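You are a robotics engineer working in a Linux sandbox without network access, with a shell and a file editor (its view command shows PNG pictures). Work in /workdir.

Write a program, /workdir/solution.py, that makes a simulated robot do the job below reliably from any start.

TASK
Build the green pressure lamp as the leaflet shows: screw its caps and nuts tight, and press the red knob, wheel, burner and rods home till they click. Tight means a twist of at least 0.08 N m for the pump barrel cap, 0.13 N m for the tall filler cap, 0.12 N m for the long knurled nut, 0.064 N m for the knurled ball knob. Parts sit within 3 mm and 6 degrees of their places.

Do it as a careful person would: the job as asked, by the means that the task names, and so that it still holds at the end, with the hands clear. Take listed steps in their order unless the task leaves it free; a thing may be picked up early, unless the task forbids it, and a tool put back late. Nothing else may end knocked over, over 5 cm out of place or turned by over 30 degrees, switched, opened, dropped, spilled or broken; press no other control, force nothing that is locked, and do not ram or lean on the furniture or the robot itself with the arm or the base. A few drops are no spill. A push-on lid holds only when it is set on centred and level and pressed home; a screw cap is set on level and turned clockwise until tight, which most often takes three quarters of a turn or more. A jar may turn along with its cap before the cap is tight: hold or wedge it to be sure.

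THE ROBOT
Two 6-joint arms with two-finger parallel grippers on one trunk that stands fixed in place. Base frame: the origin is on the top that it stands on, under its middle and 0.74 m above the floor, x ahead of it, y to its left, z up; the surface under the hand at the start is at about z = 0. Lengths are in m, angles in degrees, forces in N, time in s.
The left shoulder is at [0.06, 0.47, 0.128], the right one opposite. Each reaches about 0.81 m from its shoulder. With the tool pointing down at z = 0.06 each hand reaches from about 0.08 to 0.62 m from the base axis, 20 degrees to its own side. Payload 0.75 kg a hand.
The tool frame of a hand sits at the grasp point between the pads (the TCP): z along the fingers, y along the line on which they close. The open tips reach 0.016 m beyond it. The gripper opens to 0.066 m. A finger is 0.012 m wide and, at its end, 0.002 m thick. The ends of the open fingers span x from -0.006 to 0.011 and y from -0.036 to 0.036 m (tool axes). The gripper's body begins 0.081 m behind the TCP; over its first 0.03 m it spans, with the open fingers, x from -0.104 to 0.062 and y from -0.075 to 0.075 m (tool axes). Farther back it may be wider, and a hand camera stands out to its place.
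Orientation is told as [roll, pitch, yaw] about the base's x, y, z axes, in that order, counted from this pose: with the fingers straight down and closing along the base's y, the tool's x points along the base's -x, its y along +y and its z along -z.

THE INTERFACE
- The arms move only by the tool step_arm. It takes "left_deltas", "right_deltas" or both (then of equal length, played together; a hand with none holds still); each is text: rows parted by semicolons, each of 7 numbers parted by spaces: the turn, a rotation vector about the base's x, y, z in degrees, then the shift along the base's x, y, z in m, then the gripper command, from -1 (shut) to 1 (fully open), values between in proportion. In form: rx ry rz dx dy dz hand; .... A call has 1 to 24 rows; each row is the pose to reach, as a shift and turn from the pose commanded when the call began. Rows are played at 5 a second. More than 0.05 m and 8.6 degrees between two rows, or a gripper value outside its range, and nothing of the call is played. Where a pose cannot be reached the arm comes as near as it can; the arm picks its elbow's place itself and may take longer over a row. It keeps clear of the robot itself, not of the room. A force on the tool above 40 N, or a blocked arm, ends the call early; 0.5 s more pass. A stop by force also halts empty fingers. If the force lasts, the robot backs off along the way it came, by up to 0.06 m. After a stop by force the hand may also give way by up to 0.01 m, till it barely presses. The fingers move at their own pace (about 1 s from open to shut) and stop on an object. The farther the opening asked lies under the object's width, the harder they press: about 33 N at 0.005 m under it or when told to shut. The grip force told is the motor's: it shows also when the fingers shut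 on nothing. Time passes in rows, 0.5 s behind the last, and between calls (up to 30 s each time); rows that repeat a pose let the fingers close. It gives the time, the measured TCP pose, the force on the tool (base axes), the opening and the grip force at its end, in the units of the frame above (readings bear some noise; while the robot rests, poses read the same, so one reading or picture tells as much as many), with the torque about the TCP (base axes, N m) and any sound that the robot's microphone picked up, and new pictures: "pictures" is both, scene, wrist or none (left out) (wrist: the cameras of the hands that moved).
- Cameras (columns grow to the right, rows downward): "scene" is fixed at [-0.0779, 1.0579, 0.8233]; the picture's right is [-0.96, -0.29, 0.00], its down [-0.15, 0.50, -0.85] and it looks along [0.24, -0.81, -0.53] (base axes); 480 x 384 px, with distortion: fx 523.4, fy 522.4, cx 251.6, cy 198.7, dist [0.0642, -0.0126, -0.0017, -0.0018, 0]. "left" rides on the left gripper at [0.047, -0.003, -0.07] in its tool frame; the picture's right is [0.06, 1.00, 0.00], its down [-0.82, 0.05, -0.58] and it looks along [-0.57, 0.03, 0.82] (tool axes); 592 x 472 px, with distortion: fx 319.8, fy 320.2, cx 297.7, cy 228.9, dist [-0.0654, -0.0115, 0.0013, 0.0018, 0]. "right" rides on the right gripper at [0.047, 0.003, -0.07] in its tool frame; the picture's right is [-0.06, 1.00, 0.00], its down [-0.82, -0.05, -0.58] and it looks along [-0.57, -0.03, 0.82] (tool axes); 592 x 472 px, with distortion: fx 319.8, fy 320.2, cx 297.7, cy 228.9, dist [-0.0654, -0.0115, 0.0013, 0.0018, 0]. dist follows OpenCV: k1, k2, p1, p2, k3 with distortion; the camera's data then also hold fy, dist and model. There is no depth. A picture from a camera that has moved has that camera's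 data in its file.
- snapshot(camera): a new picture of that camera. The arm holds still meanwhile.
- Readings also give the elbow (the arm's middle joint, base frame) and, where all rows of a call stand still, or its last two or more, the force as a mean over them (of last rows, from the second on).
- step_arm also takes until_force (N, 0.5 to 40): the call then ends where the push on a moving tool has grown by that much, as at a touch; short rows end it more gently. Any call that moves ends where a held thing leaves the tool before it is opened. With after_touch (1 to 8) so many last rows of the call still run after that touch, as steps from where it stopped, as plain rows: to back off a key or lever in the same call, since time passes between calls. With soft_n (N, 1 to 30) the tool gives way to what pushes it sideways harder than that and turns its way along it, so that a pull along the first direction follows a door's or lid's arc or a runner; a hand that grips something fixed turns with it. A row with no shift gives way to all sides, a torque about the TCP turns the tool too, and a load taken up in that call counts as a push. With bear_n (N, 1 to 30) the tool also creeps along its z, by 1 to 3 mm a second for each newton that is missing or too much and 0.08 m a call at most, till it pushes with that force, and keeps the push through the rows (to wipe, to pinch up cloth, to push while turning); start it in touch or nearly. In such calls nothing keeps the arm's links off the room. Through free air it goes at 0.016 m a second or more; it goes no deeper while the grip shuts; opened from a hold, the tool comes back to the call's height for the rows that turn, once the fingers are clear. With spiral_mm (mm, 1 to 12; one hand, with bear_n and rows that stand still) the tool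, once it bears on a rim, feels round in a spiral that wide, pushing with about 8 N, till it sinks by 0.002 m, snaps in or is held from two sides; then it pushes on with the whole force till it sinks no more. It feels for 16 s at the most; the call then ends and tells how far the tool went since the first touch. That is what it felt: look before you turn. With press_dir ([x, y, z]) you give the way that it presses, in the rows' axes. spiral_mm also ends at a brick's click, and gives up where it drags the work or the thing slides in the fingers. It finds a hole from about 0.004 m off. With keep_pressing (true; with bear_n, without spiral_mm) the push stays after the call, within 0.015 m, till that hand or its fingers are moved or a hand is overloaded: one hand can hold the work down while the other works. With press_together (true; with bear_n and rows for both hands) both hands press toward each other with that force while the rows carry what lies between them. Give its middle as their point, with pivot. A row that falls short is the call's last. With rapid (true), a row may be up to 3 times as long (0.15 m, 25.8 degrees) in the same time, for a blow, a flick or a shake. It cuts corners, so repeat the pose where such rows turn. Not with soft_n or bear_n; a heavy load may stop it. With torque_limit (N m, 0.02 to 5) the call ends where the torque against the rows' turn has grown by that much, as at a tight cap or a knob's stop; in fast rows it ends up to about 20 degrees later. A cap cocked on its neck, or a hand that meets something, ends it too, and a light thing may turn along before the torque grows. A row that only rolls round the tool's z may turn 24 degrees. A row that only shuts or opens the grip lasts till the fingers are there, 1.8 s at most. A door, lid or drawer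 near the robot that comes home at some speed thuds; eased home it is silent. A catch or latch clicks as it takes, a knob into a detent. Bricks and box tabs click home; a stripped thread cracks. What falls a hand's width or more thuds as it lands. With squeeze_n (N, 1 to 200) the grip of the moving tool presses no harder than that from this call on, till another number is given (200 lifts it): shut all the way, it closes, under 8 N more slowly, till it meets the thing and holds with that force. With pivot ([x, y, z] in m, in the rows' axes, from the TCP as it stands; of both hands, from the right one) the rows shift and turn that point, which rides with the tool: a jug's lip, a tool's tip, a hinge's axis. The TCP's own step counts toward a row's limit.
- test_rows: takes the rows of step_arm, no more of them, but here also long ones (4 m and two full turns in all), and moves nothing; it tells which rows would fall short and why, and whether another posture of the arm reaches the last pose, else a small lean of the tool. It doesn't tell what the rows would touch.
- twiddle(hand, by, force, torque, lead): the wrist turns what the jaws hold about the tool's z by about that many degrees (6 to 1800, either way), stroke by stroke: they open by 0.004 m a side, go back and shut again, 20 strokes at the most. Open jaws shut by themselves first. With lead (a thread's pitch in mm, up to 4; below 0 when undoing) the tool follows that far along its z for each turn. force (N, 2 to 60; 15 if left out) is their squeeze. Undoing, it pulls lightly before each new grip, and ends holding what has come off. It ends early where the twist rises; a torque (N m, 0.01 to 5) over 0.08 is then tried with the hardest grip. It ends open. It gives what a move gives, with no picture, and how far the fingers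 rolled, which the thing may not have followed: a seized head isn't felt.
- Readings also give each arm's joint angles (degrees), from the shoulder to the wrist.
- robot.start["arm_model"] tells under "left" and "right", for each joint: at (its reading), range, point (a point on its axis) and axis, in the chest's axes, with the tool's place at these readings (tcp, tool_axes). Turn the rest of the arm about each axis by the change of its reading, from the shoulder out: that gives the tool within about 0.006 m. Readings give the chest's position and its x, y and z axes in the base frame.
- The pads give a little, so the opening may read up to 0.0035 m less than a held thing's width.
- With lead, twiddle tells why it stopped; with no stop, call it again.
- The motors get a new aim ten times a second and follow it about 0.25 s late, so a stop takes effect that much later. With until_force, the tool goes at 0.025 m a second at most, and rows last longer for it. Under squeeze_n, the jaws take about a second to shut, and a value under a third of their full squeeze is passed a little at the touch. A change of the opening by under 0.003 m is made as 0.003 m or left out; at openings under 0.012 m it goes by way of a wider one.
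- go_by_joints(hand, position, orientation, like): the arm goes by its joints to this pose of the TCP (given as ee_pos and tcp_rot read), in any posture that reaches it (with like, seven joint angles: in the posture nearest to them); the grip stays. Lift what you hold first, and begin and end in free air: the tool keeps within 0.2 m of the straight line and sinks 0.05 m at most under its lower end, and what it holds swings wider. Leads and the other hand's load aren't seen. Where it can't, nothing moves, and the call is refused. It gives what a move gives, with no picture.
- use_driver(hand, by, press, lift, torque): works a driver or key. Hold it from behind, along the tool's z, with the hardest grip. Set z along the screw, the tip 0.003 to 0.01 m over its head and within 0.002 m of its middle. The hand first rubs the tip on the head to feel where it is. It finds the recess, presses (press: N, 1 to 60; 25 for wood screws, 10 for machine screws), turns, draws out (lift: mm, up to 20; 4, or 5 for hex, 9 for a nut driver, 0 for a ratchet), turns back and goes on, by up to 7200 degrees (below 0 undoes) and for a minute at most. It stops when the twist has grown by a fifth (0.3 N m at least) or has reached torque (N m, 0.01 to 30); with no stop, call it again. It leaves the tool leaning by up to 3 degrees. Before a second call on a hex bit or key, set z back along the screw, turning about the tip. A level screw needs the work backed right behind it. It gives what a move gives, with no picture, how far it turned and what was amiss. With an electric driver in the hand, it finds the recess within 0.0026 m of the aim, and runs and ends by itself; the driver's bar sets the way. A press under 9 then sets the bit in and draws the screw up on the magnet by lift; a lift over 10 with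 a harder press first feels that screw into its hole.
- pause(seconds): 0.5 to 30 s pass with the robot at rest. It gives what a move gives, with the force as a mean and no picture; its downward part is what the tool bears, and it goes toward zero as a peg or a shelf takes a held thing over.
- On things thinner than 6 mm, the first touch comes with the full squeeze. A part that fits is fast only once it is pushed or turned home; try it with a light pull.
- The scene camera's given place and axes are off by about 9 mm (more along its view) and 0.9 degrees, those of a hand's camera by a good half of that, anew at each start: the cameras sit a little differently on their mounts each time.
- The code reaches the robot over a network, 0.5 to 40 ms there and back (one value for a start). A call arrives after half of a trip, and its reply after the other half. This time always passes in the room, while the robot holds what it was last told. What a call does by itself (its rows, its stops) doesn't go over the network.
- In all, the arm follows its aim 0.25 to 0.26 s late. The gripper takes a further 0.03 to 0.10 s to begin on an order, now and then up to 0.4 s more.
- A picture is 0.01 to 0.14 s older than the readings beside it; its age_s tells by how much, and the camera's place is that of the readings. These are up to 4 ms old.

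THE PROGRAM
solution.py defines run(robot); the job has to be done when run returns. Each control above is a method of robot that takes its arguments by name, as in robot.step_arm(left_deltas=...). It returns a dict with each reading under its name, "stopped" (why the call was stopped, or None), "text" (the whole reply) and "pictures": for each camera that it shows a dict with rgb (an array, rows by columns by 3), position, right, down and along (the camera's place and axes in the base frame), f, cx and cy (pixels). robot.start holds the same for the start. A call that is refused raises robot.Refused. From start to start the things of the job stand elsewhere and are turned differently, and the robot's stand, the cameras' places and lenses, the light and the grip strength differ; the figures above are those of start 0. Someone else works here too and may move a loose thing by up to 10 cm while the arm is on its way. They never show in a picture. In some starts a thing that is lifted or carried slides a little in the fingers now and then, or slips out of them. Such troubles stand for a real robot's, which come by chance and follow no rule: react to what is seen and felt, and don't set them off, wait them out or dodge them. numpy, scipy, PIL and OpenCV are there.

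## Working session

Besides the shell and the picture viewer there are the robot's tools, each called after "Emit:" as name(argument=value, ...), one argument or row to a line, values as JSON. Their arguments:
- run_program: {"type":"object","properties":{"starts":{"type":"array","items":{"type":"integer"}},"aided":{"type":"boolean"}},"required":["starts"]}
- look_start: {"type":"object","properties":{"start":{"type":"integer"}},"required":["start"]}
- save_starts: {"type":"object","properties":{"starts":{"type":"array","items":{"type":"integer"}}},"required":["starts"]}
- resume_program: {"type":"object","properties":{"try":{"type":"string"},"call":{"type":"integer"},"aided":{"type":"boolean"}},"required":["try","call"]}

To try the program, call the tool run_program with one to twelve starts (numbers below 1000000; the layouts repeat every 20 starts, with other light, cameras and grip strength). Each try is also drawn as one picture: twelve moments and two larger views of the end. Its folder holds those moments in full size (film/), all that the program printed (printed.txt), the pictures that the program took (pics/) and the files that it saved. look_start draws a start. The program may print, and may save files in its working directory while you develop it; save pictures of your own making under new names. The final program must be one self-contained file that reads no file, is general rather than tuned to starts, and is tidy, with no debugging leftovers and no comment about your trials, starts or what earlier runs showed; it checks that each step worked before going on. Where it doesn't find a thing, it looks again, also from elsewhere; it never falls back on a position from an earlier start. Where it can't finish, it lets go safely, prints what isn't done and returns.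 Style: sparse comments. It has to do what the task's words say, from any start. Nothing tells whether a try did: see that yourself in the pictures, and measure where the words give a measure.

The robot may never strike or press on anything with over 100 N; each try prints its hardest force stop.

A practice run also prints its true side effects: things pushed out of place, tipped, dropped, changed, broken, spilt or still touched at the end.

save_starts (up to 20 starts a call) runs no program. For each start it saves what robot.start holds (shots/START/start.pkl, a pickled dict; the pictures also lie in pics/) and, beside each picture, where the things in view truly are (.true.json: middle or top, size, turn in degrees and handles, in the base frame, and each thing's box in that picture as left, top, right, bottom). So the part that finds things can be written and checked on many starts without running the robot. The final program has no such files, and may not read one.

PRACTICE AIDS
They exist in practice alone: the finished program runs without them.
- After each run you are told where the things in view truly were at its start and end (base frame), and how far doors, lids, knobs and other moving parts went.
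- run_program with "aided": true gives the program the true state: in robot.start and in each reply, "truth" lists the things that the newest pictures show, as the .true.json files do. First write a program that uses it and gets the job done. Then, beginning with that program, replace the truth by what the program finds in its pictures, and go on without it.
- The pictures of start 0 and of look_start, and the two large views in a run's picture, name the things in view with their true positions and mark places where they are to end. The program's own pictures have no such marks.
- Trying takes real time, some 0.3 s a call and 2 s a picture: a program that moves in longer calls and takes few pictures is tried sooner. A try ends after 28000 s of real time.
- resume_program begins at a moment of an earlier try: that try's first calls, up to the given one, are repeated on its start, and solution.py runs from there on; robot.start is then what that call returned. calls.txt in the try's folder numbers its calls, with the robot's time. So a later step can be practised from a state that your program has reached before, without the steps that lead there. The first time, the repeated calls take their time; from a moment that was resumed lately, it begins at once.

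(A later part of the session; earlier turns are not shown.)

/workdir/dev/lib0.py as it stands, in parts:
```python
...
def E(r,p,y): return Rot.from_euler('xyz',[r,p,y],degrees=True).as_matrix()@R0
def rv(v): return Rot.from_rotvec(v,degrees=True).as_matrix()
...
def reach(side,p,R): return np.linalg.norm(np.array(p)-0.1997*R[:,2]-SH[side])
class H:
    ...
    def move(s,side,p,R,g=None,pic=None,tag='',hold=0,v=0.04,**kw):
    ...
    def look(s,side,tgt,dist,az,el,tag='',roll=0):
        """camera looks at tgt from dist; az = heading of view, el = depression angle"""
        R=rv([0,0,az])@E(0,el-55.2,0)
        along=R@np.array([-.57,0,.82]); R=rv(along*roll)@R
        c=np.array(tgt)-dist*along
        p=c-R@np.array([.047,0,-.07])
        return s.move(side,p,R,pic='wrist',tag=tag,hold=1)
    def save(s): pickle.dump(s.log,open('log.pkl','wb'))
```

Emit:
run_program(
  starts=[0],
)

```text
start 0: the program ran to its end; ended at 11 s after 6 calls; force stops 0; side effects: none; picture: runs/003_start0/film.png
truly, at the start (base frame, m): leather-cupped plunger middle [0.3, -0.345, 0.045], turned -90.0 degrees; fuel strainer middle [0.265, -0.359, 0.023], turned 176.0 degrees; perforated collar middle [0.229, 0.117, 0.035], turned 16.0 degrees; burner plate middle [0.42, 0.145, 0.029], turned -90.0 degrees; brass heat baffle middle [0.255, 0.232, 0.027], turned -90.0 degrees; straight generator middle [0.3, -0.285, 0.057], turned -90.0 degrees; clean glass globe middle [0.43, -0.2, 0.062], turned -90.0 degrees; frame top ring middle [0.42, 0.3, 0.027], turned -90.0 degrees; green enamel hood middle [0.471, -0.37, 0.039], turned 122.0 degrees; pump barrel cap middle [0.263, -0.3, 0.019], turned 107.0 degrees; red pump knob middle [0.356, -0.407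, 0.02], turned 177.0 degrees; tall filler cap middle [0.207, -0.263, 0.023], turned -112.0 degrees; black valve handwheel middle [0.225, -0.415, 0.019], turned -90.0 degrees; long knurled nut middle [0.154, -0.115, 0.011], turned -84.0 degrees; twin-mantle burner middle [0.324, -0.168, 0.032], turned -130.0 degrees; frame rod middle [0.215, 0.31, 0.059], turned -90.0 degrees
truly, at the end (base frame, m): leather-cupped plunger middle [0.3, -0.345, 0.045], turned -90.0 degrees; fuel strainer middle [0.265, -0.359, 0.023], turned 176.0 degrees; perforated collar middle [0.229, 0.117, 0.035], turned 16.0 degrees; burner plate middle [0.42, 0.145, 0.029], turned -90.0 degrees; brass heat baffle middle [0.255, 0.232, 0.027], turned -90.0 degrees; straight generator middle [0.3, -0.285, 0.057], turned -90.0 degrees; clean glass globe middle [0.43, -0.2, 0.062], turned -90.0 degrees; frame top ring middle [0.42, 0.3, 0.027], turned -90.0 degrees; green enamel hood middle [0.471, -0.37, 0.039], turned 122.0 degrees; pump barrel cap middle [0.263, -0.3, 0.019], turned 107.0 degrees; red pump knob middle [0.356, -0.407, 0.02], turned 177.0 degrees; tall filler cap middle [0.207, -0.263, 0.023], turned -112.0 degrees; black valve handwheel middle [0.225, -0.415, 0.019], turned -90.0 degrees; twin-mantle burner middle [0.324, -0.168, 0.032], turned -130.0 degrees; frame rod middle [0.215, 0.31, 0.059], turned -90.0 degrees; frame rod middle [0.248, 0.355, 0.059], turned -90.0 degrees
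SKIP left [0.61145764 0.14       0.20018243] 0.6396090041630327
0 leaf left pos [0.5731, 0.1416, 0.154] [-0.7, -20.0, -0.3] err [-4.8  1.6  5.3] [-0.7  0.2 -0.5] F [-10.5, 7.9, -3.2] op 0.0659 None 2.2 w4.1 []
1 leaf left pos [0.5293, 0.1423, 0.1119] [0.6, -9.0, -0.6] err [ -2.    2.3 -17.2] [ 0.6  1.2 -0.5] F [11.5, -9.4, 0.8] op 0.0659 None 3.4 w2.4 []
SKIP left [0.53126795 0.06       0.12914716] 0.6302334095411827
SKIP left [0.57785764 0.06       0.14873243] 0.6426031798769029
SKIP left [0.61145764 0.06       0.20018243] 0.6843242493193021
SKIP left [ 0.61145764 -0.02        0.20018243] 0.7350507997454505
SKIP left [ 0.57785764 -0.02        0.14873243] 0.6963755070275713
SKIP left [ 0.53126795 -0.02        0.12914716] 0.684977481748053
2  left pos [0.3052, 0.2955, 0.2819] [-0.3, 0.2, -0.1] err [ 5.2 -4.5  1.9] [-0.3  0.2 -0.1] F [4.9, -3.6, 2.6] op 0.0659 None 5.5 w3.9 []
SKIP right [ 0.61145764 -0.18        0.20018243] 0.6199190900483921
3 leaf right pos [0.5722, -0.1815, 0.1432] [-0.1, -19.3, 0.2] err [-5.7 -1.5 -5.5] [-0.1  0.9  0.2] F [-10.4, -7.3, -2.2] op 0.0659 None 8.1 w3.5 []
4 leaf right pos [0.5331, -0.1823, 0.1065] [-0.6, -9.0, 0.0] err [  1.8  -2.3 -22.6] [-0.6  1.2 -0.1] F [11.8, 6.1, 0.6] op 0.0659 None 9.2 w2.5 []
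SKIP right [ 0.53126795 -0.1         0.12914716] 0.6049745040098006
SKIP right [ 0.57785764 -0.1         0.14873243] 0.6178501815067364
SKIP right [ 0.61145764 -0.1         0.20018243] 0.6611351436782243
5  right pos [0.3055, -0.298, 0.276] [0.0, -0.1, -0.1] err [ 5.5  2.  -4. ] [-0.  -0.1 -0.1] F [5.9, 3.3, 3.8] op 0.0659 None 11.4 w4.1 []
```

```bash
cd /workdir; cat dev/lib0.py > solution.py; cat >> solution.py <<'E'
def run(robot):
    h=H(robot)
    def P(y,s): return np.array([0.553+0.16*s,y,0.245*s])
    def best(side,t):
        sg=-1 if side=='left' else 1
        b=None
        for dist in (0.15,0.17,0.19,0.21):
          for az in (0,10,20,30,40):
            for el in (35,25,15,5):
                R=rv([0,0,az*sg])@E(0,el-55.2,0)
                al=R@np.array([-.57,0,.82]); p=t-dist*al-R@np.array([.047,0,-.07])
                n=np.array([0.837,0,-0.547])
                pts=[p+R@np.array(q) for q in ([0,.036,.016],[0,-.036,.016],[-.104,.075,-.081],[-.104,-.075,-.081])]
                if reach(side,p,R)<0.595 and p[2]>0.15 and all((q-P(0,0))@n<-0.03 for q in pts):
                    c=dist/(al@n)
                    if b is None or c<b[0]: b=(c,dist,az*sg,el)
        return b
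    for side,ys in (('left',(0.14,0.06,-0.02)),('right',(-0.18,-0.10))):
        for k,y in enumerate(ys):
            for s in ((0.72,0.5,0.25) if k%2==0 else (0.25,0.5,0.72)):
                b=best(side,P(y,s))
                if b: h.look(side,P(y,s),*b[1:],tag='leaf')
        h.move(side,[0.3,0.3 if side=='left' else -0.3,0.28],E(0,0,0),pic='wrist')
    h.save()
E
```

```text
(no output)
```

Emit:
run_program(
  starts=[0],
)

```text
start 0: the program ran to its end; ended at 20 s after 12 calls; force stops 0; side effects: none; picture: runs/004_start0/film.png
truly, at the start (base frame, m): leather-cupped plunger middle [0.3, -0.345, 0.045], turned -90.0 degrees; fuel strainer middle [0.265, -0.359, 0.023], turned 176.0 degrees; perforated collar middle [0.229, 0.117, 0.035], turned 16.0 degrees; burner plate middle [0.42, 0.145, 0.029], turned -90.0 degrees; brass heat baffle middle [0.255, 0.232, 0.027], turned -90.0 degrees; straight generator middle [0.3, -0.285, 0.057], turned -90.0 degrees; clean glass globe middle [0.43, -0.2, 0.062], turned -90.0 degrees; frame top ring middle [0.42, 0.3, 0.027], turned -90.0 degrees; green enamel hood middle [0.471, -0.37, 0.039], turned 122.0 degrees; pump barrel cap middle [0.263, -0.3, 0.019], turned 107.0 degrees; red pump knob middle [0.356, -0.407, 0.02], turned 177.0 degrees; tall filler cap middle [0.207, -0.263, 0.023], turned -112.0 degrees; black valve handwheel middle [0.225, -0.415, 0.019], turned -90.0 degrees; long knurled nut middle [0.154, -0.115, 0.011], turned -84.0 degrees; twin-mantle burner middle [0.324, -0.168, 0.032], turned -130.0 degrees; frame rod middle [0.215, 0.31, 0.059], turned -90.0 degrees
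truly, at the end (base frame, m): leather-cupped plunger middle [0.3, -0.345, 0.045], turned -90.0 degrees; fuel strainer middle [0.265, -0.359, 0.023], turned 176.0 degrees; perforated collar middle [0.229, 0.117, 0.035], turned 16.0 degrees; burner plate middle [0.42, 0.145, 0.029], turned -90.0 degrees; brass heat baffle middle [0.255, 0.232, 0.027], turned -90.0 degrees; straight generator middle [0.3, -0.285, 0.057], turned -90.0 degrees; clean glass globe middle [0.43, -0.2, 0.062], turned -90.0 degrees; frame top ring middle [0.42, 0.3, 0.027], turned -90.0 degrees; green enamel hood middle [0.471, -0.37, 0.039], turned 122.0 degrees; pump barrel cap middle [0.263, -0.3, 0.019], turned 107.0 degrees; red pump knob middle [0.356, -0.407, 0.02], turned 177.0 degrees; tall filler cap middle [0.207, -0.263, 0.023], turned -112.0 degrees; black valve handwheel middle [0.225, -0.415, 0.019], turned -90.0 degrees; twin-mantle burner middle [0.324, -0.168, 0.032], turned -130.0 degrees; frame rod middle [0.215, 0.31, 0.059], turned -90.0 degrees; frame rod middle [0.248, 0.355, 0.059], turned -90.0 degrees
0 leaf left pos [0.6009, 0.1405, 0.2016] [-1.1, -40.3, -0.1] err [-3.7  0.5  9.6] [-0.8 -0.1 -0.8] F [1.4, -1.0, 2.9] op 0.0659 None 2.2 w3.9 []
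1 leaf left pos [0.5753, 0.1504, 0.1626] [-0.6, -20.2, -10.3] err [-4.1  0.9  3.7] [-0.6  0.1 -0.5] F [-11.7, 6.7, -4.0] op 0.0659 None 3.5 w2.0 []
2 leaf left pos [0.5504, 0.0736, 0.1582] [-0.3, -29.6, -10.7] err [-5.7  0.   0.8] [-0.1  0.6 -0.8] F [-8.7, 8.9, -2.4] op 0.0659 None 4.7 w2.6 []
3 leaf left pos [0.6032, 0.0816, 0.1911] [-0.6, -39.7, -20.0] err [-5.2 -0.2 -0.9] [-0.3  0.6 -0.4] F [-10.8, 8.2, -2.4] op 0.0659 None 5.8 w2.6 []
4 leaf left pos [0.5876, 0.011, 0.1807] [-0.7, -49.7, -20.0] err [-0.5  1.8 -1.8] [-0.3  0.6 -0.5] F [-3.0, 3.4, 1.9] op 0.0659 None 7.0 w2.2 []
5 leaf left pos [0.514, -0.0004, 0.1299] [1.4, -38.9, -11.7] err [  0.6  -1.5 -23.7] [ 1.3  1.1 -0.8] F [8.7, -11.0, -0.1] op 0.0659 None 8.3 w2.3 []
6  left pos [0.3023, 0.2982, 0.2794] [-0.5, 0.0, 0.0] err [ 2.3 -1.8 -0.6] [-0.5 -0.  -0. ] F [4.7, -4.3, 3.0] op 0.0659 None 10.9 w4.6 []
7 leaf right pos [0.6053, -0.1782, 0.196] [0.3, -29.8, 0.2] err [-3.   1.8 -6.8] [0.3 0.4 0.3] F [3.8, 2.8, 3.2] op 0.0659 None 13.6 w4.8 []
8 leaf right pos [0.5793, -0.1775, 0.1536] [0.6, -20.4, 0.0] err [ 0.7  2.5 -5.3] [ 0.6 -0.2  0.2] F [3.7, 2.3, 2.4] op 0.0659 None 14.8 w2.7 []
9 leaf right pos [0.5524, -0.1038, 0.1519] [-0.2, -29.5, 0.4] err [-2.6 -3.8 -5.5] [-0.2  0.7  0.3] F [-9.6, -9.0, -3.2] op 0.0659 None 16.1 w2.0 []
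10 leaf right pos [0.6008, -0.1124, 0.1728] [-0.9, -38.3, 10.7] err [ -4.8  -1.4 -19.2] [-1.   1.7  0.1] F [-6.2, -4.7, -3.5] op 0.0659 None 17.3 w2.5 []
11  right pos [0.3014, -0.2984, 0.278] [-0.1, 0.0, 0.5] err [ 1.4  1.6 -2. ] [-0.1 -0.   0.5] F [4.2, 3.1, 2.7] op 0.0659 None 19.8 w4.8 []
```

```bash
cd /workdir; python3 -c "
import pickle,cv2,numpy as np
L=pickle.load(open('runs/004_start0/log.pkl','rb'))
ims=[r['pictures'][r['side']]['rgb'][::-1,::-1,::-1] for r in L]
f=lambda i:cv2.resize(ims[i][:400,70:520],None,fx=1.45,fy=1.45,interpolation=cv2.INTER_CUBIC)
cv2.imwrite('/tmp/a.png',np.vstack([np.hstack([f(i) for i in row]) for row in ((0,3,4),(1,2,5),(7,8,9))]))
"
```

```text
(no output)
```

View /tmp/a.png

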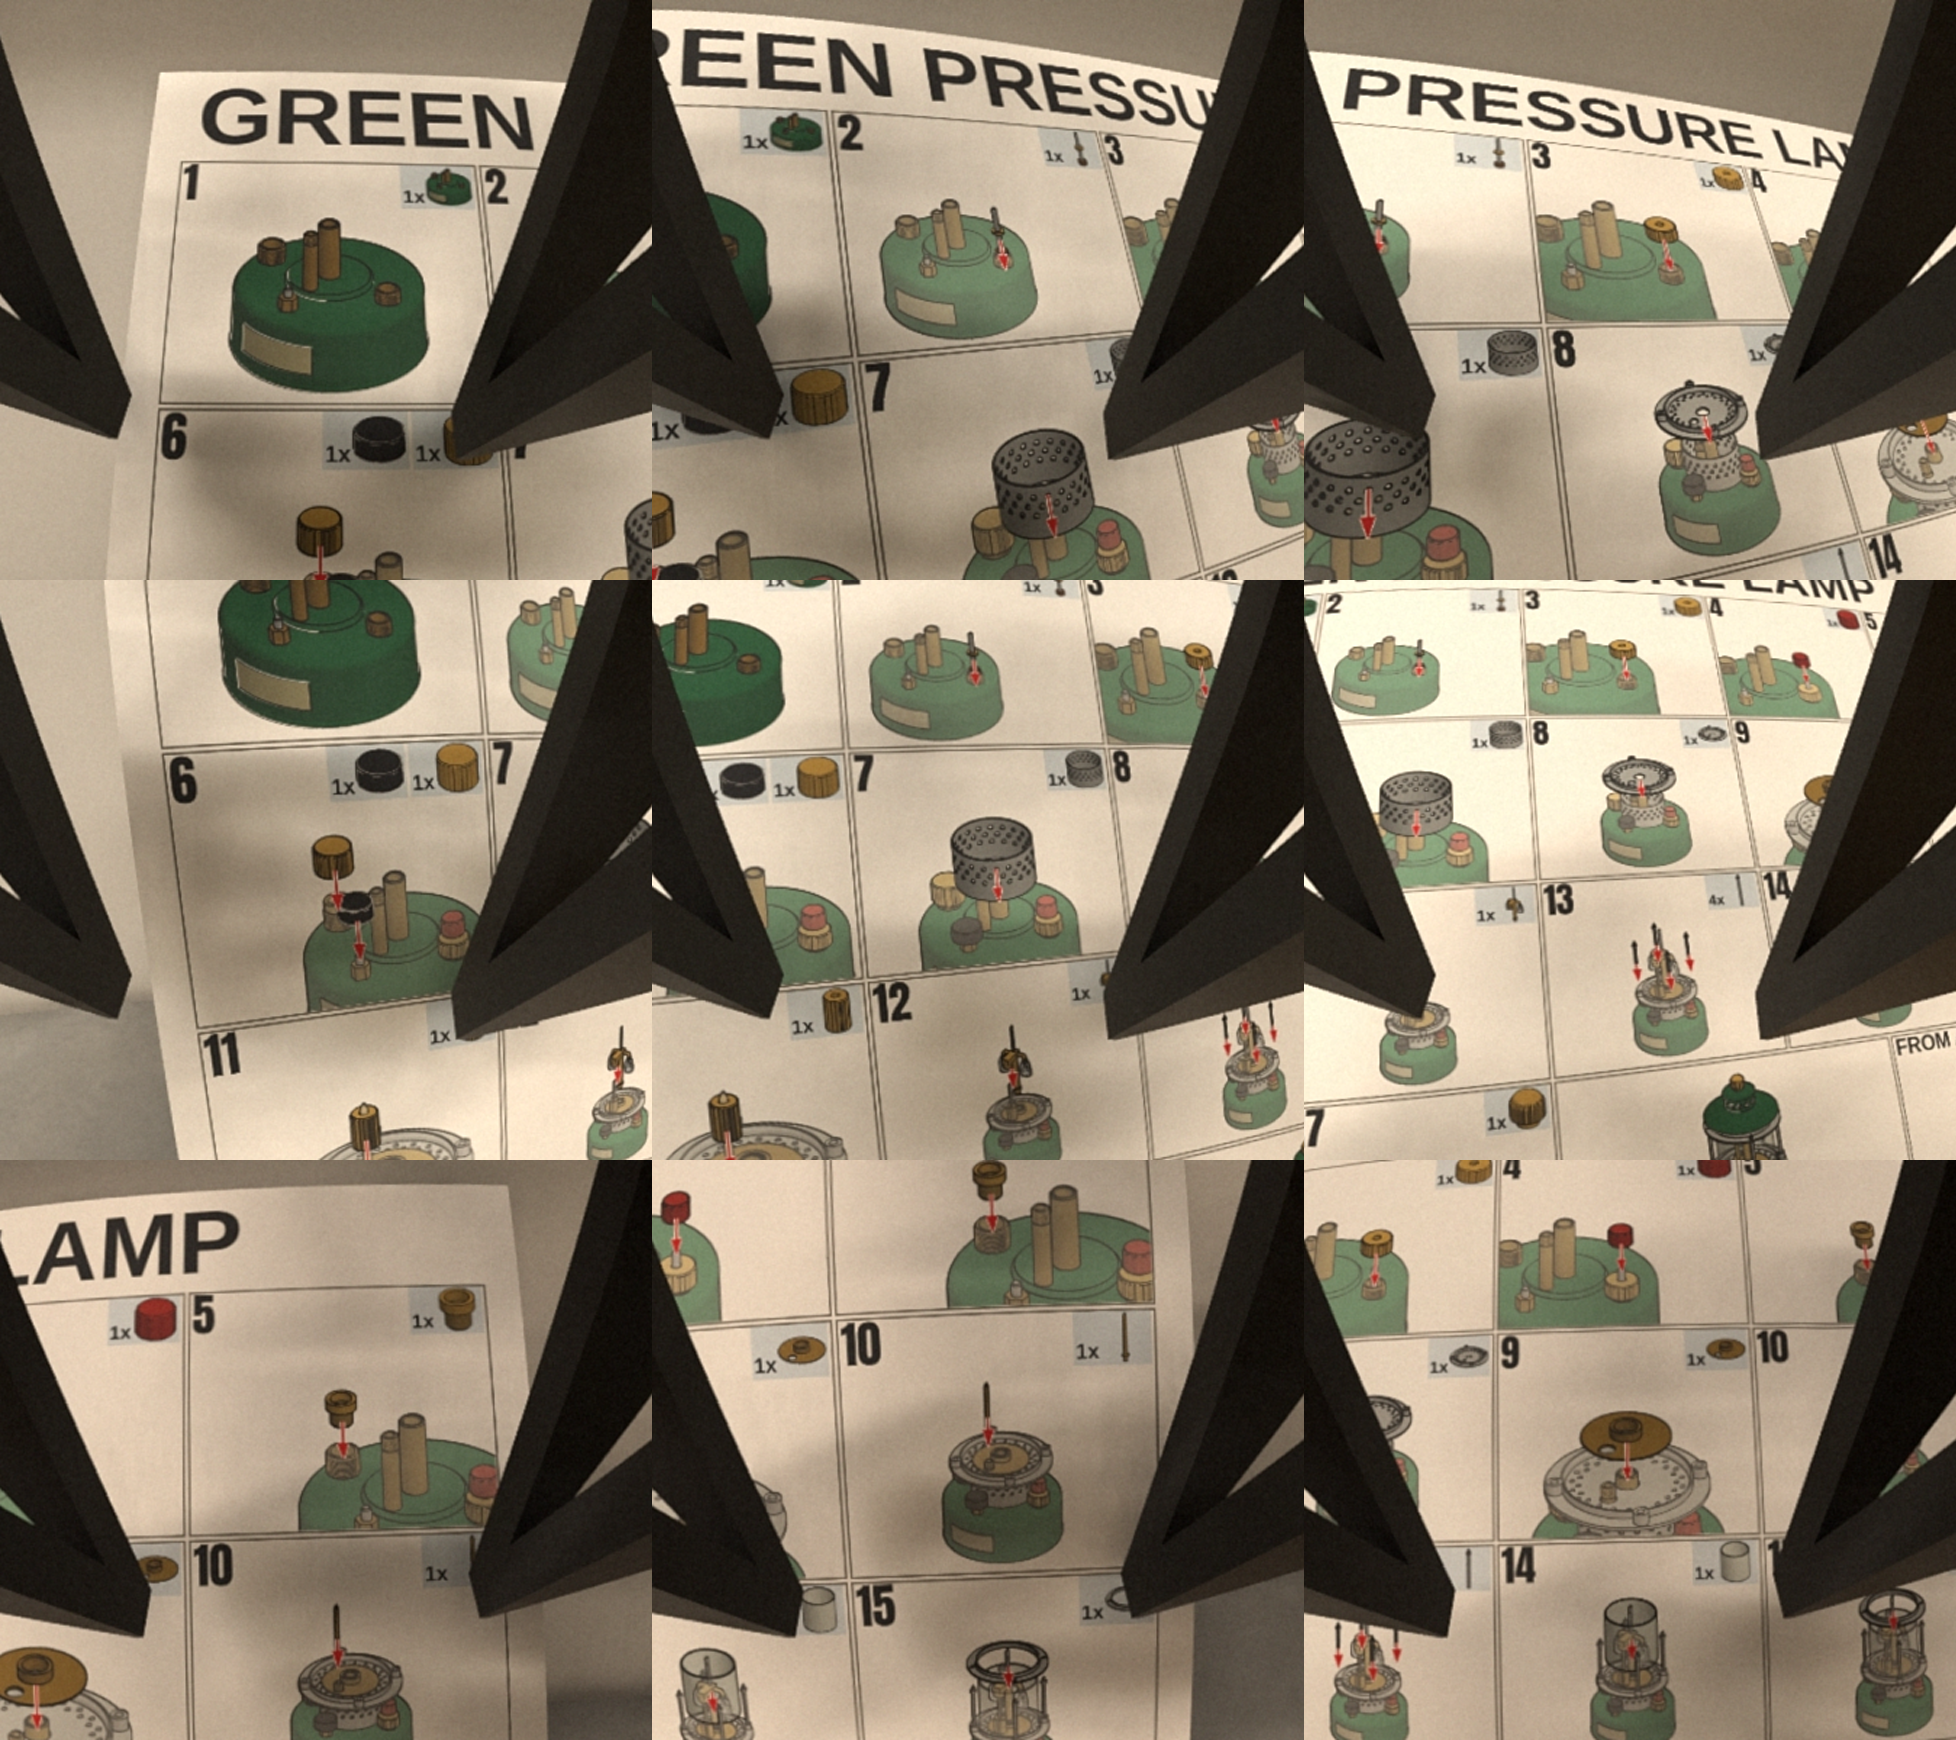

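```bash
cd /workdir
cat dev/lib0.py > solution.py; cat >> solution.py <<'E'
def run(robot):
    h=H(robot)
    T={t['name']:np.array(t['centre']) for t in robot.start['truth']}
    o=T['burner plate']-[0.42,0.145,0.029]
    def L(side,t,d,az,el,tag,roll=0): h.look(side,np.array(t)+o,d,az,el,tag,roll)
    h.move('left',[0.25,0.4,0.28],E(0,0,0),pic='wrist')
    tank=[0.30,-0.02,0.09]
    s='right'
    for a in [((0.22,-0.3,0),0.38,0,80),((0.22,-0.3,0),0.38,60,70),((0.3,-0.15,0),0.4,60,60),((0.3,-0.33,0.02),0.3,0,60),((0.3,-0.33,0.02),0.3,90,60),((0.35,-0.33,0.02),0.3,-60,60),
              (tank,0.26,60,55),(tank,0.24,0,55),(tank,0.24,120,55),(tank,0.19,60,55),(tank,0.2,90,35),(tank,0.2,30,35),(tank,0.22,60,80),(tank,0.21,150,60),
              ((0.3,-0.2,0.1),0.22,60,45),((0.3,-0.2,0.1),0.2,0,45),((0.3,-0.2,0.1),0.2,90,30),((0.3,-0.2,0.1),0.22,140,45),((0.3,-0.2,0.1),0.21,30,25),
              ((0.3,-0.33,0.04),0.18,0,50),((0.3,-0.33,0.04),0.18,30,35),((0.3,-0.36,0.04),0.18,-40,55),((0.23,-0.33,0.02),0.15,0,55),((0.23,-0.4,0.02),0.15,0,55),
              ((0.43,-0.36,0.04),0.22,0,55),((0.43,-0.36,0.04),0.22,-40,40),((0.43,-0.2,0.07),0.25,-10,55),((0.15,-0.2,0.01),0.15,70,55),((0.15,-0.2,0.01),0.15,130,55),((0.2,-0.15,0.01),0.3,60,70)]:
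        L(s,*a,tag='r')
    h.move('right',[0.25,-0.4,0.28],E(0,0,0),pic='wrist')
    s='left'
    for a in [((0.3,0.25,0),0.38,0,70),((0.3,0.2,0),0.38,-60,70),((0.3,0.1,0),0.38,-60,60),((0.35,0.25,0),0.3,30,60),
              (tank,0.26,-60,55),(tank,0.22,-90,50),(tank,0.19,-60,45),(tank,0.2,-90,30),(tank,0.2,-30,35),((0.3,0.02,0.09),0.2,-60,75),
              ((0.25,0.12,0.04),0.17,-60,55),((0.25,0.12,0.04),0.17,0,45),((0.42,0.145,0.03),0.17,0,55),((0.42,0.145,0.03),0.17,-60,70),((0.42,0.145,0.03),0.19,-20,35),
              ((0.42,0.3,0.03),0.18,0,55),((0.42,0.3,0.03),0.18,-60,70),((0.42,0.3,0.03),0.2,20,35),((0.255,0.232,0.03),0.17,-30,55),((0.255,0.232,0.03),0.17,0,40),
              ((0.26,0.33,0.07),0.18,0,55),((0.26,0.33,0.07),0.19,-60,40),((0.26,0.33,0.07),0.19,-100,40)]:
        L(s,*a,tag='l')
    h.move('left',[0.25,0.4,0.28],E(0,0,0),pic='wrist')
    h.save()
E
```

```text
(no output)
```

Emit:
run_program(
  starts=[11,0,14],
  aided=true,
)

```text
start 11: the program ran to its end; ended at 124 s after 54 calls; force stops 0; side effects: none; picture: runs/005_start11/film.png
truly, at the start (base frame, m): leather-cupped plunger middle [0.3, -0.345, 0.045], turned -90.0 degrees; fuel strainer middle [0.325, -0.42, 0.023], turned 14.0 degrees; perforated collar middle [0.255, 0.125, 0.035], turned -90.0 degrees; burner plate middle [0.42, 0.145, 0.029], turned -90.0 degrees; brass heat baffle middle [0.255, 0.232, 0.027], turned -90.0 degrees; straight generator middle [0.3, -0.285, 0.057], turned -90.0 degrees; clean glass globe middle [0.415, -0.222, 0.062], turned 180.0 degrees; frame top ring middle [0.42, 0.3, 0.027], turned -90.0 degrees; green enamel hood middle [0.455, -0.375, 0.039], turned -31.0 degrees; pump barrel cap middle [0.259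, -0.308, 0.019], turned -18.0 degrees; red pump knob middle [0.337, -0.343, 0.02], turned -20.0 degrees; tall filler cap middle [0.225, -0.262, 0.023], turned -90.0 degrees; black valve handwheel middle [0.209, -0.428, 0.019], turned -123.0 degrees; long knurled nut middle [0.102, -0.231, 0.01], turned -24.0 degrees; twin-mantle burner middle [0.292, -0.2, 0.094], turned -90.0 degrees; frame rod middle [0.215, 0.31, 0.059], turned -90.0 degrees
truly, at the end (base frame, m): leather-cupped plunger middle [0.296, -0.347, 0.045], turned -87.0 degrees; fuel strainer middle [0.324, -0.421, 0.023], turned 17.0 degrees; perforated collar middle [0.233, 0.121, 0.035], turned -88.0 degrees; burner plate middle [0.397, 0.147, 0.029], turned -88.0 degrees; brass heat baffle middle [0.229, 0.228, 0.027], turned -88.0 degrees; straight generator middle [0.293, -0.287, 0.057], turned -87.0 degrees; clean glass globe middle [0.406, -0.219, 0.062], turned -178.0 degrees; frame top ring middle [0.391, 0.302, 0.027], turned -88.0 degrees; green enamel hood middle [0.452, -0.37, 0.039], turned -28.0 degrees; pump barrel cap middle [0.253, -0.312, 0.019], turned -16.0 degrees; red pump knob middle [0.333, -0.343, 0.02], turned -17.0 degrees; tall filler cap middle [0.217, -0.267, 0.023], turned -87.0 degrees; black valve handwheel middle [0.21, -0.434, 0.019], turned -121.0 degrees; long knurled nut middle [0.102, -0.231, 0.01], turned -24.0 degrees; twin-mantle burner middle [0.281, -0.202, 0.094], turned -87.0 degrees; frame rod middle [0.179, 0.303, 0.059], turned -88.0 degrees
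one 88.8 w2.8 []
37 l left pos [0.2647, 0.0474, 0.1552] [-1.0, -8.1, -60.0] err [ 2.5  2.  -8.4] [ 1.3  1.9 -0.2] F [4.5, -8.8, 1.3] op 0.066 None 90.3 w2.8 []
38 l left pos [0.3023, 0.0811, 0.1391] [-2.3, -23.6, -89.4] err [ 2.3  0.5 -7.4] [ 1.6  2.1 -0.4] F [5.8, -8.4, 0.2] op 0.066 None 92.0 w3.6 []
39 l left pos [0.2193, 0.0315, 0.1615] [-0.9, -20.2, -30.1] err [1.9 3.8 6.4] [-0.7  0.4 -0.4] F [-2.3, 8.1, -3.2] op 0.066 None 94.4 w3.3 []
SKIP left [0.28440118 0.04701795 0.20113823] 0.6055761677960965
40 l left pos [0.2271, 0.1635, 0.1073] [-0.9, 1.1, -60.0] err [ 2.2  0.1 -1.9] [0.7 1.4 0. ] F [3.2, -7.9, -0.6] op 0.066 None 96.1 w3.2 []
41 l left pos [0.1907, 0.1254, 0.1061] [-0.4, -10.4, -0.2] err [2.1 5.4 6.6] [-0.4 -0.2 -0.3] F [-1.2, 7.2, -0.8] op 0.066 None 98.4 w4.1 []
42 l left pos [0.3658, 0.1498, 0.105] [-0.5, -0.4, 0.0] err [-4.1  4.8  5.8] [-0.5 -0.2 -0. ] F [-6.7, 6.1, -1.8] op 0.066 None 100.2 w3.0 []
43 l left pos [0.404, 0.1738, 0.1156] [-1.5, 15.0, -60.0] err [-0.7  2.4  5.8] [-0.6  1.4  0.4] F [-8.9, 6.6, -2.4] op 0.066 None 102.5 w3.8 []
44 l left pos [0.3393, 0.1769, 0.0863] [-0.2, -18.6, -19.9] err [ 1.2  2.1 -3.1] [0.4 1.6 0. ] F [5.6, -5.4, -0.3] op 0.066 None 104.7 w3.9 []
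45 l left pos [0.36, 0.3001, 0.1077] [-0.3, 0.8, -0.1] err [-4.1  0.1  0.3] [-0.3  1.  -0.1] F [-2.2, 0.3, -3.2] op 0.066 None 106.2 w2.2 []
46 l left pos [0.4022, 0.331, 0.1257] [-1.5, 14.9, -59.7] err [-0.8  1.6  6.5] [-0.6  1.3  0.7] F [-7.4, 3.5, -1.0] op 0.066 None 108.5 w3.8 []
47 l left pos [0.3306, 0.27, 0.0957] [0.5, -19.8, 19.6] err [0.2 2.6 0.6] [ 0.3  0.5 -0.2] F [4.9, -5.7, -0.4] op 0.066 None 111.5 w4.3 []
48 l left pos [0.2229, 0.2628, 0.1052] [0.6, -1.0, -31.1] err [11.3  5.7  6. ] [ 0.1 -1.  -1.1] F [14.8, -3.5, -1.5] op 0.066 None 113.6 w9.3 []
49 l left pos [0.1903, 0.2346, 0.094] [-0.8, -15.4, 0.0] err [ 1.7  2.6 10.1] [-0.8 -0.2 -0.2] F [0.4, -2.4, 2.5] op 0.066 None 115.3 w8.2 []
50 l left pos [0.2038, 0.3306, 0.1516] [0.0, 0.4, 0.1] err [-0.3  0.6  4.2] [-0.   0.6  0.1] F [-0.2, -1.2, -4.5] op 0.066 None 116.7 w3.7 []
51 l left pos [0.2212, 0.4012, 0.1446] [-1.5, -14.9, -59.6] err [2.  0.5 7.9] [-0.5  1.4  0. ] F [5.0, -1.5, 1.2] op 0.066 None 119.0 w3.4 []
52 l left pos [0.2719, 0.4121, 0.143] [-1.7, -15.7, -99.4] err [-2.3  1.7  6.3] [-0.2  1.7  0.1] F [-5.6, -0.6, -2.6] op 0.066 None 120.8 w2.5 []
53  left pos [0.2515, 0.4021, 0.2882] [-1.3, -0.2, 0.0] err [1.5 2.1 8.2] [-1.3 -0.2 -0. ] F [-3.1, 2.8, -5.5] op 0.066 None 123.9 w3.5 []

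start 0: the program ran to its end; ended at 124 s after 54 calls; force stops 0; side effects: none; picture: runs/005_start0/film.png
truly, at the start (base frame, m): leather-cupped plunger middle [0.3, -0.345, 0.045], turned -90.0 degrees; fuel strainer middle [0.265, -0.359, 0.023], turned 176.0 degrees; perforated collar middle [0.229, 0.117, 0.035], turned 16.0 degrees; burner plate middle [0.42, 0.145, 0.029], turned -90.0 degrees; brass heat baffle middle [0.255, 0.232, 0.027], turned -90.0 degrees; straight generator middle [0.3, -0.285, 0.057], turned -90.0 degrees; clean glass globe middle [0.43, -0.2, 0.062], turned -90.0 degrees; frame top ring middle [0.42, 0.3, 0.027], turned -90.0 degrees; green enamel hood middle [0.471, -0.37, 0.039], turned 122.0 degrees; pump barrel cap middle [0.263, -0.3, 0.019], turned 107.0 degrees; red pump knob middle [0.356, -0.407, 0.02], turned 177.0 degrees; tall filler cap middle [0.207, -0.263, 0.023], turned -112.0 degrees; black valve handwheel middle [0.225, -0.415, 0.019], turned -90.0 degrees; long knurled nut middle [0.154, -0.115, 0.011], turned -84.0 degrees; twin-mantle burner middle [0.324, -0.168, 0.032], turned -130.0 degrees; frame rod middle [0.215, 0.31, 0.059], turned -90.0 degrees
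truly, at the end (base frame, m): leather-cupped plunger middle [0.299, -0.345, 0.045], turned -89.0 degrees; fuel strainer middle [0.264, -0.359, 0.023], turned 176.0 degrees; perforated collar middle [0.224, 0.116, 0.035], turned 16.0 degrees; burner plate middle [0.414, 0.146, 0.029], turned -90.0 degrees; brass heat baffle middle [0.249, 0.232, 0.027], turned -90.0 degrees; straight generator middle [0.298, -0.285, 0.057], turned -89.0 degrees; clean glass globe middle [0.427, -0.198, 0.062], turned -89.0 degrees; frame top ring middle [0.413, 0.301, 0.027], turned -90.0 degrees; green enamel hood middle [0.47, -0.368, 0.039], turned 123.0 degrees; pump barrel cap middle [0.261, -0.3, 0.019], turned 108.0 degrees; red pump knob middle [0.356, -0.406, 0.02], turned 178.0 degrees; tall filler cap middle [0.205, -0.264, 0.023], turned -112.0 degrees; black valve handwheel middle [0.225, -0.416, 0.019], turned -89.0 degrees; long knurled nut middle [0.154, -0.115, 0.011], turned -84.0 degrees; twin-mantle burner middle [0.321, -0.168, 0.032], turned -130.0 degrees; frame rod middle [0.206, 0.309, 0.059], turned -88.0 degrees
 pos [0.2623, 0.0454, 0.1569] [-0.8, -8.0, -60.0] err [ 0.1 -0.  -6.7] [ 1.5  1.8 -0.1] F [4.9, -8.5, 1.5] op 0.0659 None 90.0 w2.8 []
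38 l left pos [0.3004, 0.0807, 0.1417] [-2.5, -23.8, -89.3] err [ 0.4  0.1 -4.8] [ 1.4  2.3 -0.3] F [4.7, -6.4, 1.2] op 0.0659 None 91.7 w3.6 []
39 l left pos [0.2166, 0.0301, 0.163] [-0.8, -20.2, -29.9] err [-0.8  2.4  7.9] [-0.7  0.4 -0.2] F [-1.3, 6.8, -2.3] op 0.0659 None 94.1 w4.2 []
SKIP left [0.28440118 0.04701795 0.20113823] 0.6055761677960965
40 l left pos [0.2244, 0.1637, 0.1122] [-1.1, 0.8, -59.9] err [-0.5  0.3  3. ] [0.3 1.5 0.1] F [3.2, -6.3, -1.3] op 0.0659 None 95.8 w3.1 []
41 l left pos [0.1866, 0.1254, 0.11] [-0.6, -10.6, -0.1] err [-2.   5.4 10.5] [-0.6 -0.4 -0.2] F [-1.2, 6.0, -1.7] op 0.0659 None 98.2 w3.8 []
42 l left pos [0.3655, 0.149, 0.1069] [-0.6, -0.5, 0.0] err [-4.4  4.   7.7] [-0.6 -0.3 -0. ] F [-4.9, 6.2, -1.2] op 0.0659 None 99.9 w2.7 []
43 l left pos [0.4009, 0.1726, 0.1161] [-1.5, 14.9, -60.0] err [-3.8  1.2  6.3] [-0.6  1.3  0.4] F [-6.7, 4.3, -1.2] op 0.0659 None 102.3 w3.8 []
44 l left pos [0.3372, 0.1775, 0.0875] [0.1, -18.9, -20.1] err [-0.9  2.7 -1.9] [ 0.5  1.2 -0.1] F [4.9, -5.6, -1.1] op 0.0659 None 104.4 w3.9 []
45 l left pos [0.3612, 0.3006, 0.1085] [-0.2, 1.0, 0.1] err [-2.9  0.6  1.1] [-0.2  1.2  0.1] F [-1.3, -0.4, -4.0] op 0.0659 None 106.0 w2.8 []
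46 l left pos [0.4006, 0.3305, 0.1277] [-1.3, 14.5, -59.7] err [-2.4  1.1  8.5] [-0.9  0.9  0.6] F [-4.9, 1.7, -1.4] op 0.0659 None 108.3 w3.9 []
47 l left pos [0.33, 0.2693, 0.0982] [0.6, -19.8, 19.5] err [-0.4  1.9  3.1] [ 0.4  0.6 -0.3] F [5.8, -5.0, -0.6] op 0.0659 None 111.3 w5.1 []
48 l left pos [0.2124, 0.258, 0.105] [-0.4, 0.3, -29.5] err [0.8 0.9 5.8] [-0.1  0.6  0.5] F [2.5, -3.8, -1.2] op 0.0659 None 113.4 w7.7 []
49 l left pos [0.1874, 0.234, 0.0947] [-0.6, -15.2, 0.3] err [-1.2  2.  10.8] [-0.6 -0.   0.1] F [0.9, -2.6, 1.6] op 0.0659 None 115.2 w5.9 []
50 l left pos [0.2012, 0.3284, 0.1522] [0.2, 0.4, 0.0] err [-2.9 -1.6  4.8] [ 0.2  0.6 -0. ] F [1.8, -1.3, -4.3] op 0.0659 None 116.5 w4.8 []
51 l left pos [0.2186, 0.4026, 0.1476] [-1.4, -15.4, -59.8] err [-0.6  1.9 10.9] [-0.9  1.1 -0.2] F [5.2, -2.2, 0.8] op 0.0659 None 118.9 w7.7 []
52 l left pos [0.2702, 0.4129, 0.1473] [-1.4, -15.7, -99.3] err [-4.   2.5 10.6] [-0.3  1.4  0.3] F [-4.7, 0.3, -2.8] op 0.0659 None 120.6 w3.4 []
53  left pos [0.248, 0.402, 0.2885] [-1.0, -0.3, -0.2] err [-2.   2.   8.5] [-1.  -0.3 -0.2] F [-2.8, 1.7, -4.7] op 0.0659 None 123.8 w3.6 []

start 14: the program ran to its end; ended at 126 s after 54 calls; force stops 0; side effects: none; picture: runs/005_start14/film.png
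truly, at the start (base frame, m): leather-cupped plunger middle [0.35, -0.395, 0.045], turned -90.0 degrees; fuel strainer middle [0.35, -0.455, 0.025], turned -90.0 degrees; perforated collar middle [0.293, 0.068, 0.035], turned -162.0 degrees; burner plate middle [0.47, 0.095, 0.029], turned -90.0 degrees; brass heat baffle middle [0.305, 0.182, 0.027], turned -90.0 degrees; straight generator middle [0.35, -0.335, 0.057], turned -90.0 degrees; clean glass globe middle [0.502, -0.273, 0.062], turned 149.0 degrees; frame top ring middle [0.47, 0.25, 0.027], turned -90.0 degrees; green enamel hood middle [0.451, -0.436, 0.039], turned 170.0 degrees; pump barrel cap middle [0.275, -0.363, 0.019], turned -90.0 degrees; red pump knob middle [0.356, -0.305, 0.02], turned 75.0 degrees; tall filler cap middle [0.275, -0.312, 0.023], turned -90.0 degrees; black valve handwheel middle [0.297, -0.462, 0.019], turned 28.0 degrees; long knurled nut middle [0.191, -0.27, 0.011], turned 119.0 degrees; twin-mantle burner middle [0.319, -0.23, 0.032], turned 106.0 degrees; frame rod middle [0.265, 0.26, 0.059], turned -90.0 degrees
truly, at the end (base frame, m): leather-cupped plunger middle [0.341, -0.398, 0.045], turned -85.0 degrees; fuel strainer middle [0.346, -0.458, 0.025], turned -84.0 degrees; perforated collar middle [0.248, 0.059, 0.035], turned -158.0 degrees; burner plate middle [0.422, 0.099, 0.029], turned -86.0 degrees; brass heat baffle middle [0.251, 0.173, 0.027], turned -85.0 degrees; straight generator middle [0.336, -0.338, 0.057], turned -85.0 degrees; clean glass globe middle [0.481, -0.264, 0.062], turned 154.0 degrees; frame top ring middle [0.411, 0.254, 0.027], turned -86.0 degrees; green enamel hood middle [0.446, -0.43, 0.039], turned 176.0 degrees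; pump barrel cap middle [0.264, -0.373, 0.019], turned -84.0 degrees; red pump knob middle [0.339, -0.308, 0.02], turned 80.0 degrees; tall filler cap middle [0.259, -0.322, 0.023], turned -85.0 degrees; black valve handwheel middle [0.296, -0.47, 0.019], turned 33.0 degrees; long knurled nut middle [0.191, -0.27, 0.011], turned 119.0 degrees; twin-mantle burner middle [0.295, -0.236, 0.032], turned 111.0 degrees; frame rod middle [0.196, 0.244, 0.059], turned -89.0 degrees
[0.3129, -0.0026, 0.1493] [-1.4, -8.1, -60.1] err [  0.7   2.  -14.3] [ 1.1  2.2 -0.3] F [7.0, -12.1, 2.1] op 0.066 None 91.7 w2.9 []
38 l left pos [0.348, 0.0321, 0.1346] [-2.9, -23.8, -89.4] err [ -2.    1.5 -11.9] [ 1.4  2.6 -0.6] F [6.2, -9.4, 0.9] op 0.066 None 93.4 w3.4 []
39 l left pos [0.266, -0.0172, 0.1598] [-0.7, -20.1, -30.3] err [-1.4  5.1  4.7] [-0.5  0.4 -0.5] F [-2.8, 8.6, -3.1] op 0.066 None 95.8 w4.0 []
SKIP left [ 0.33440118 -0.00298205  0.20113823] 0.6676087383443583
40 l left pos [0.2738, 0.1137, 0.1059] [-1.3, 0.9, -60.0] err [-1.1  0.3 -3.3] [0.3 1.7 0. ] F [4.4, -8.1, -1.3] op 0.066 None 97.5 w3.5 []
41 l left pos [0.2365, 0.0762, 0.1061] [-0.6, -10.4, -0.1] err [-2.1  6.2  6.6] [-0.6 -0.2 -0.2] F [-1.5, 7.4, -0.8] op 0.066 None 99.9 w4.1 []
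42 l left pos [0.4157, 0.0994, 0.1037] [-0.7, -0.4, -0.1] err [-4.2  4.4  4.5] [-0.7 -0.2 -0.1] F [-7.2, 7.0, -3.2] op 0.066 None 101.6 w3.2 []
43 l left pos [0.451, 0.123, 0.1148] [-1.7, 14.9, -60.0] err [-3.7  1.6  5. ] [-0.7  1.5  0.4] F [-11.6, 9.8, -2.7] op 0.066 None 104.0 w3.5 []
44 l left pos [0.3869, 0.1295, 0.082] [0.0, -18.6, -20.3] err [-1.2  4.7 -7.4] [ 0.6  1.5 -0.3] F [6.7, -7.3, -0.7] op 0.066 None 106.1 w3.8 []
45 l left pos [0.4089, 0.2531, 0.1016] [0.2, 1.0, -0.1] err [-5.2  3.1 -5.8] [ 0.2  1.2 -0.1] F [-1.4, -0.3, -3.5] op 0.066 None 107.7 w3.1 []
46 l left pos [0.4489, 0.2813, 0.1258] [-1.8, 14.7, -60.0] err [-4.1  1.9  6.6] [-1.   1.5  0.5] F [-8.3, 4.5, -2.4] op 0.066 None 110.0 w3.1 []
47 l left pos [0.3788, 0.2217, 0.0926] [1.0, -19.9, 19.2] err [-1.6  4.3 -2.5] [ 0.8  0.6 -0.5] F [6.1, -5.9, -0.6] op 0.066 None 113.0 w4.1 []
48 l left pos [0.272, 0.2127, 0.1031] [0.5, -1.0, -30.7] err [10.4  5.6  3.9] [ 0.  -0.9 -0.7] F [16.3, -5.4, -1.5] op 0.066 None 115.2 w10.1 []
49 l left pos [0.261, 0.1912, 0.1044] [0.7, -19.1, -3.7] err [22.4  9.2 20.5] [ 0.5 -3.9 -3.5] F [23.4, 1.4, 16.9] op 0.066 None 116.9 w7.0 []
50 l left pos [0.2508, 0.2842, 0.1485] [0.0, 0.5, -0.1] err [-3.3  4.2  1.1] [ 0.   0.7 -0.1] F [0.0, -0.9, -3.4] op 0.066 None 118.3 w5.6 []
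51 l left pos [0.2685, 0.3523, 0.1437] [-1.8, -14.6, -60.1] err [-0.7  1.6  7. ] [-0.3  1.8 -0.6] F [5.5, -2.3, 2.1] op 0.066 None 120.6 w4.9 []
52 l left pos [0.3197, 0.3631, 0.1443] [-1.7, -15.9, -99.9] err [-4.5  2.7  7.6] [-0.4  1.7 -0.4] F [-5.3, 1.6, -2.8] op 0.066 None 122.4 w2.4 []
53  left pos [0.2511, 0.4018, 0.2826] [-0.9, 0.9, -0.1] err [1.1 1.8 2.6] [-0.9  0.9 -0.1] F [1.1, -0.2, -4.8] op 0.066 None 125.5 w5.1 []
```

```bash
cd /workdir; ls -l --time-style=full-iso runs/*/log.pkl
```

```text
-rw-r--r-- 1 agent agent  5906091 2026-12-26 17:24:43.095491294 +0000 runs/002_start0/log.pkl
-rw-r--r-- 1 agent agent  5044202 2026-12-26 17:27:45.386005501 +0000 runs/003_start0/log.pkl
-rw-r--r-- 1 agent agent 10088213 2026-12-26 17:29:25.034102972 +0000 runs/004_start0/log.pkl
-rw-r--r-- 1 agent agent 45531149 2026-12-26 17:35:02.226023927 +0000 runs/005_start0/log.pkl
-rw-r--r-- 1 agent agent 45527607 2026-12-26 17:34:56.914023702 +0000 runs/005_start11/log.pkl
-rw-r--r-- 1 agent agent 45525886 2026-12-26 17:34:57.954023746 +0000 runs/005_start14/log.pkl
```

```bash
cd /workdir; cat > dev/sheet.py <<'E'
import pickle,cv2,numpy as np,sys
def sheet(ims,cols,path='/tmp/a.png',labels=None):
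    ims=[i.copy() for i in ims]
    if labels:
        for im,l in zip(ims,labels): cv2.putText(im,str(l),(4,20),0,0.6,(0,255,255),2)
    H=max(i.shape[0] for i in ims);W=max(i.shape[1] for i in ims)
    ims=[cv2.copyMakeBorder(i,0,H-i.shape[0],0,W-i.shape[1],cv2.BORDER_CONSTANT) for i in ims]
    while len(ims)%cols: ims.append(ims[0]*0)
    cv2.imwrite(path,np.vstack([np.hstack(ims[i:i+cols]) for i in range(0,len(ims),cols)]))
E
cd dev; python3 -c "
from sheet import *
L=pickle.load(open('../runs/005_start11/log.pkl','rb'))
g=lambda i:L[i]['pictures'][L[i]['side']]['rgb'][::-1,::-1,::-1]
I=[1,2,3,7,9,10,11,12,13,14,15,16]
sheet([g(i) for i in I],3,'/tmp/a.png',I)
"
```

```text
(no output)
```

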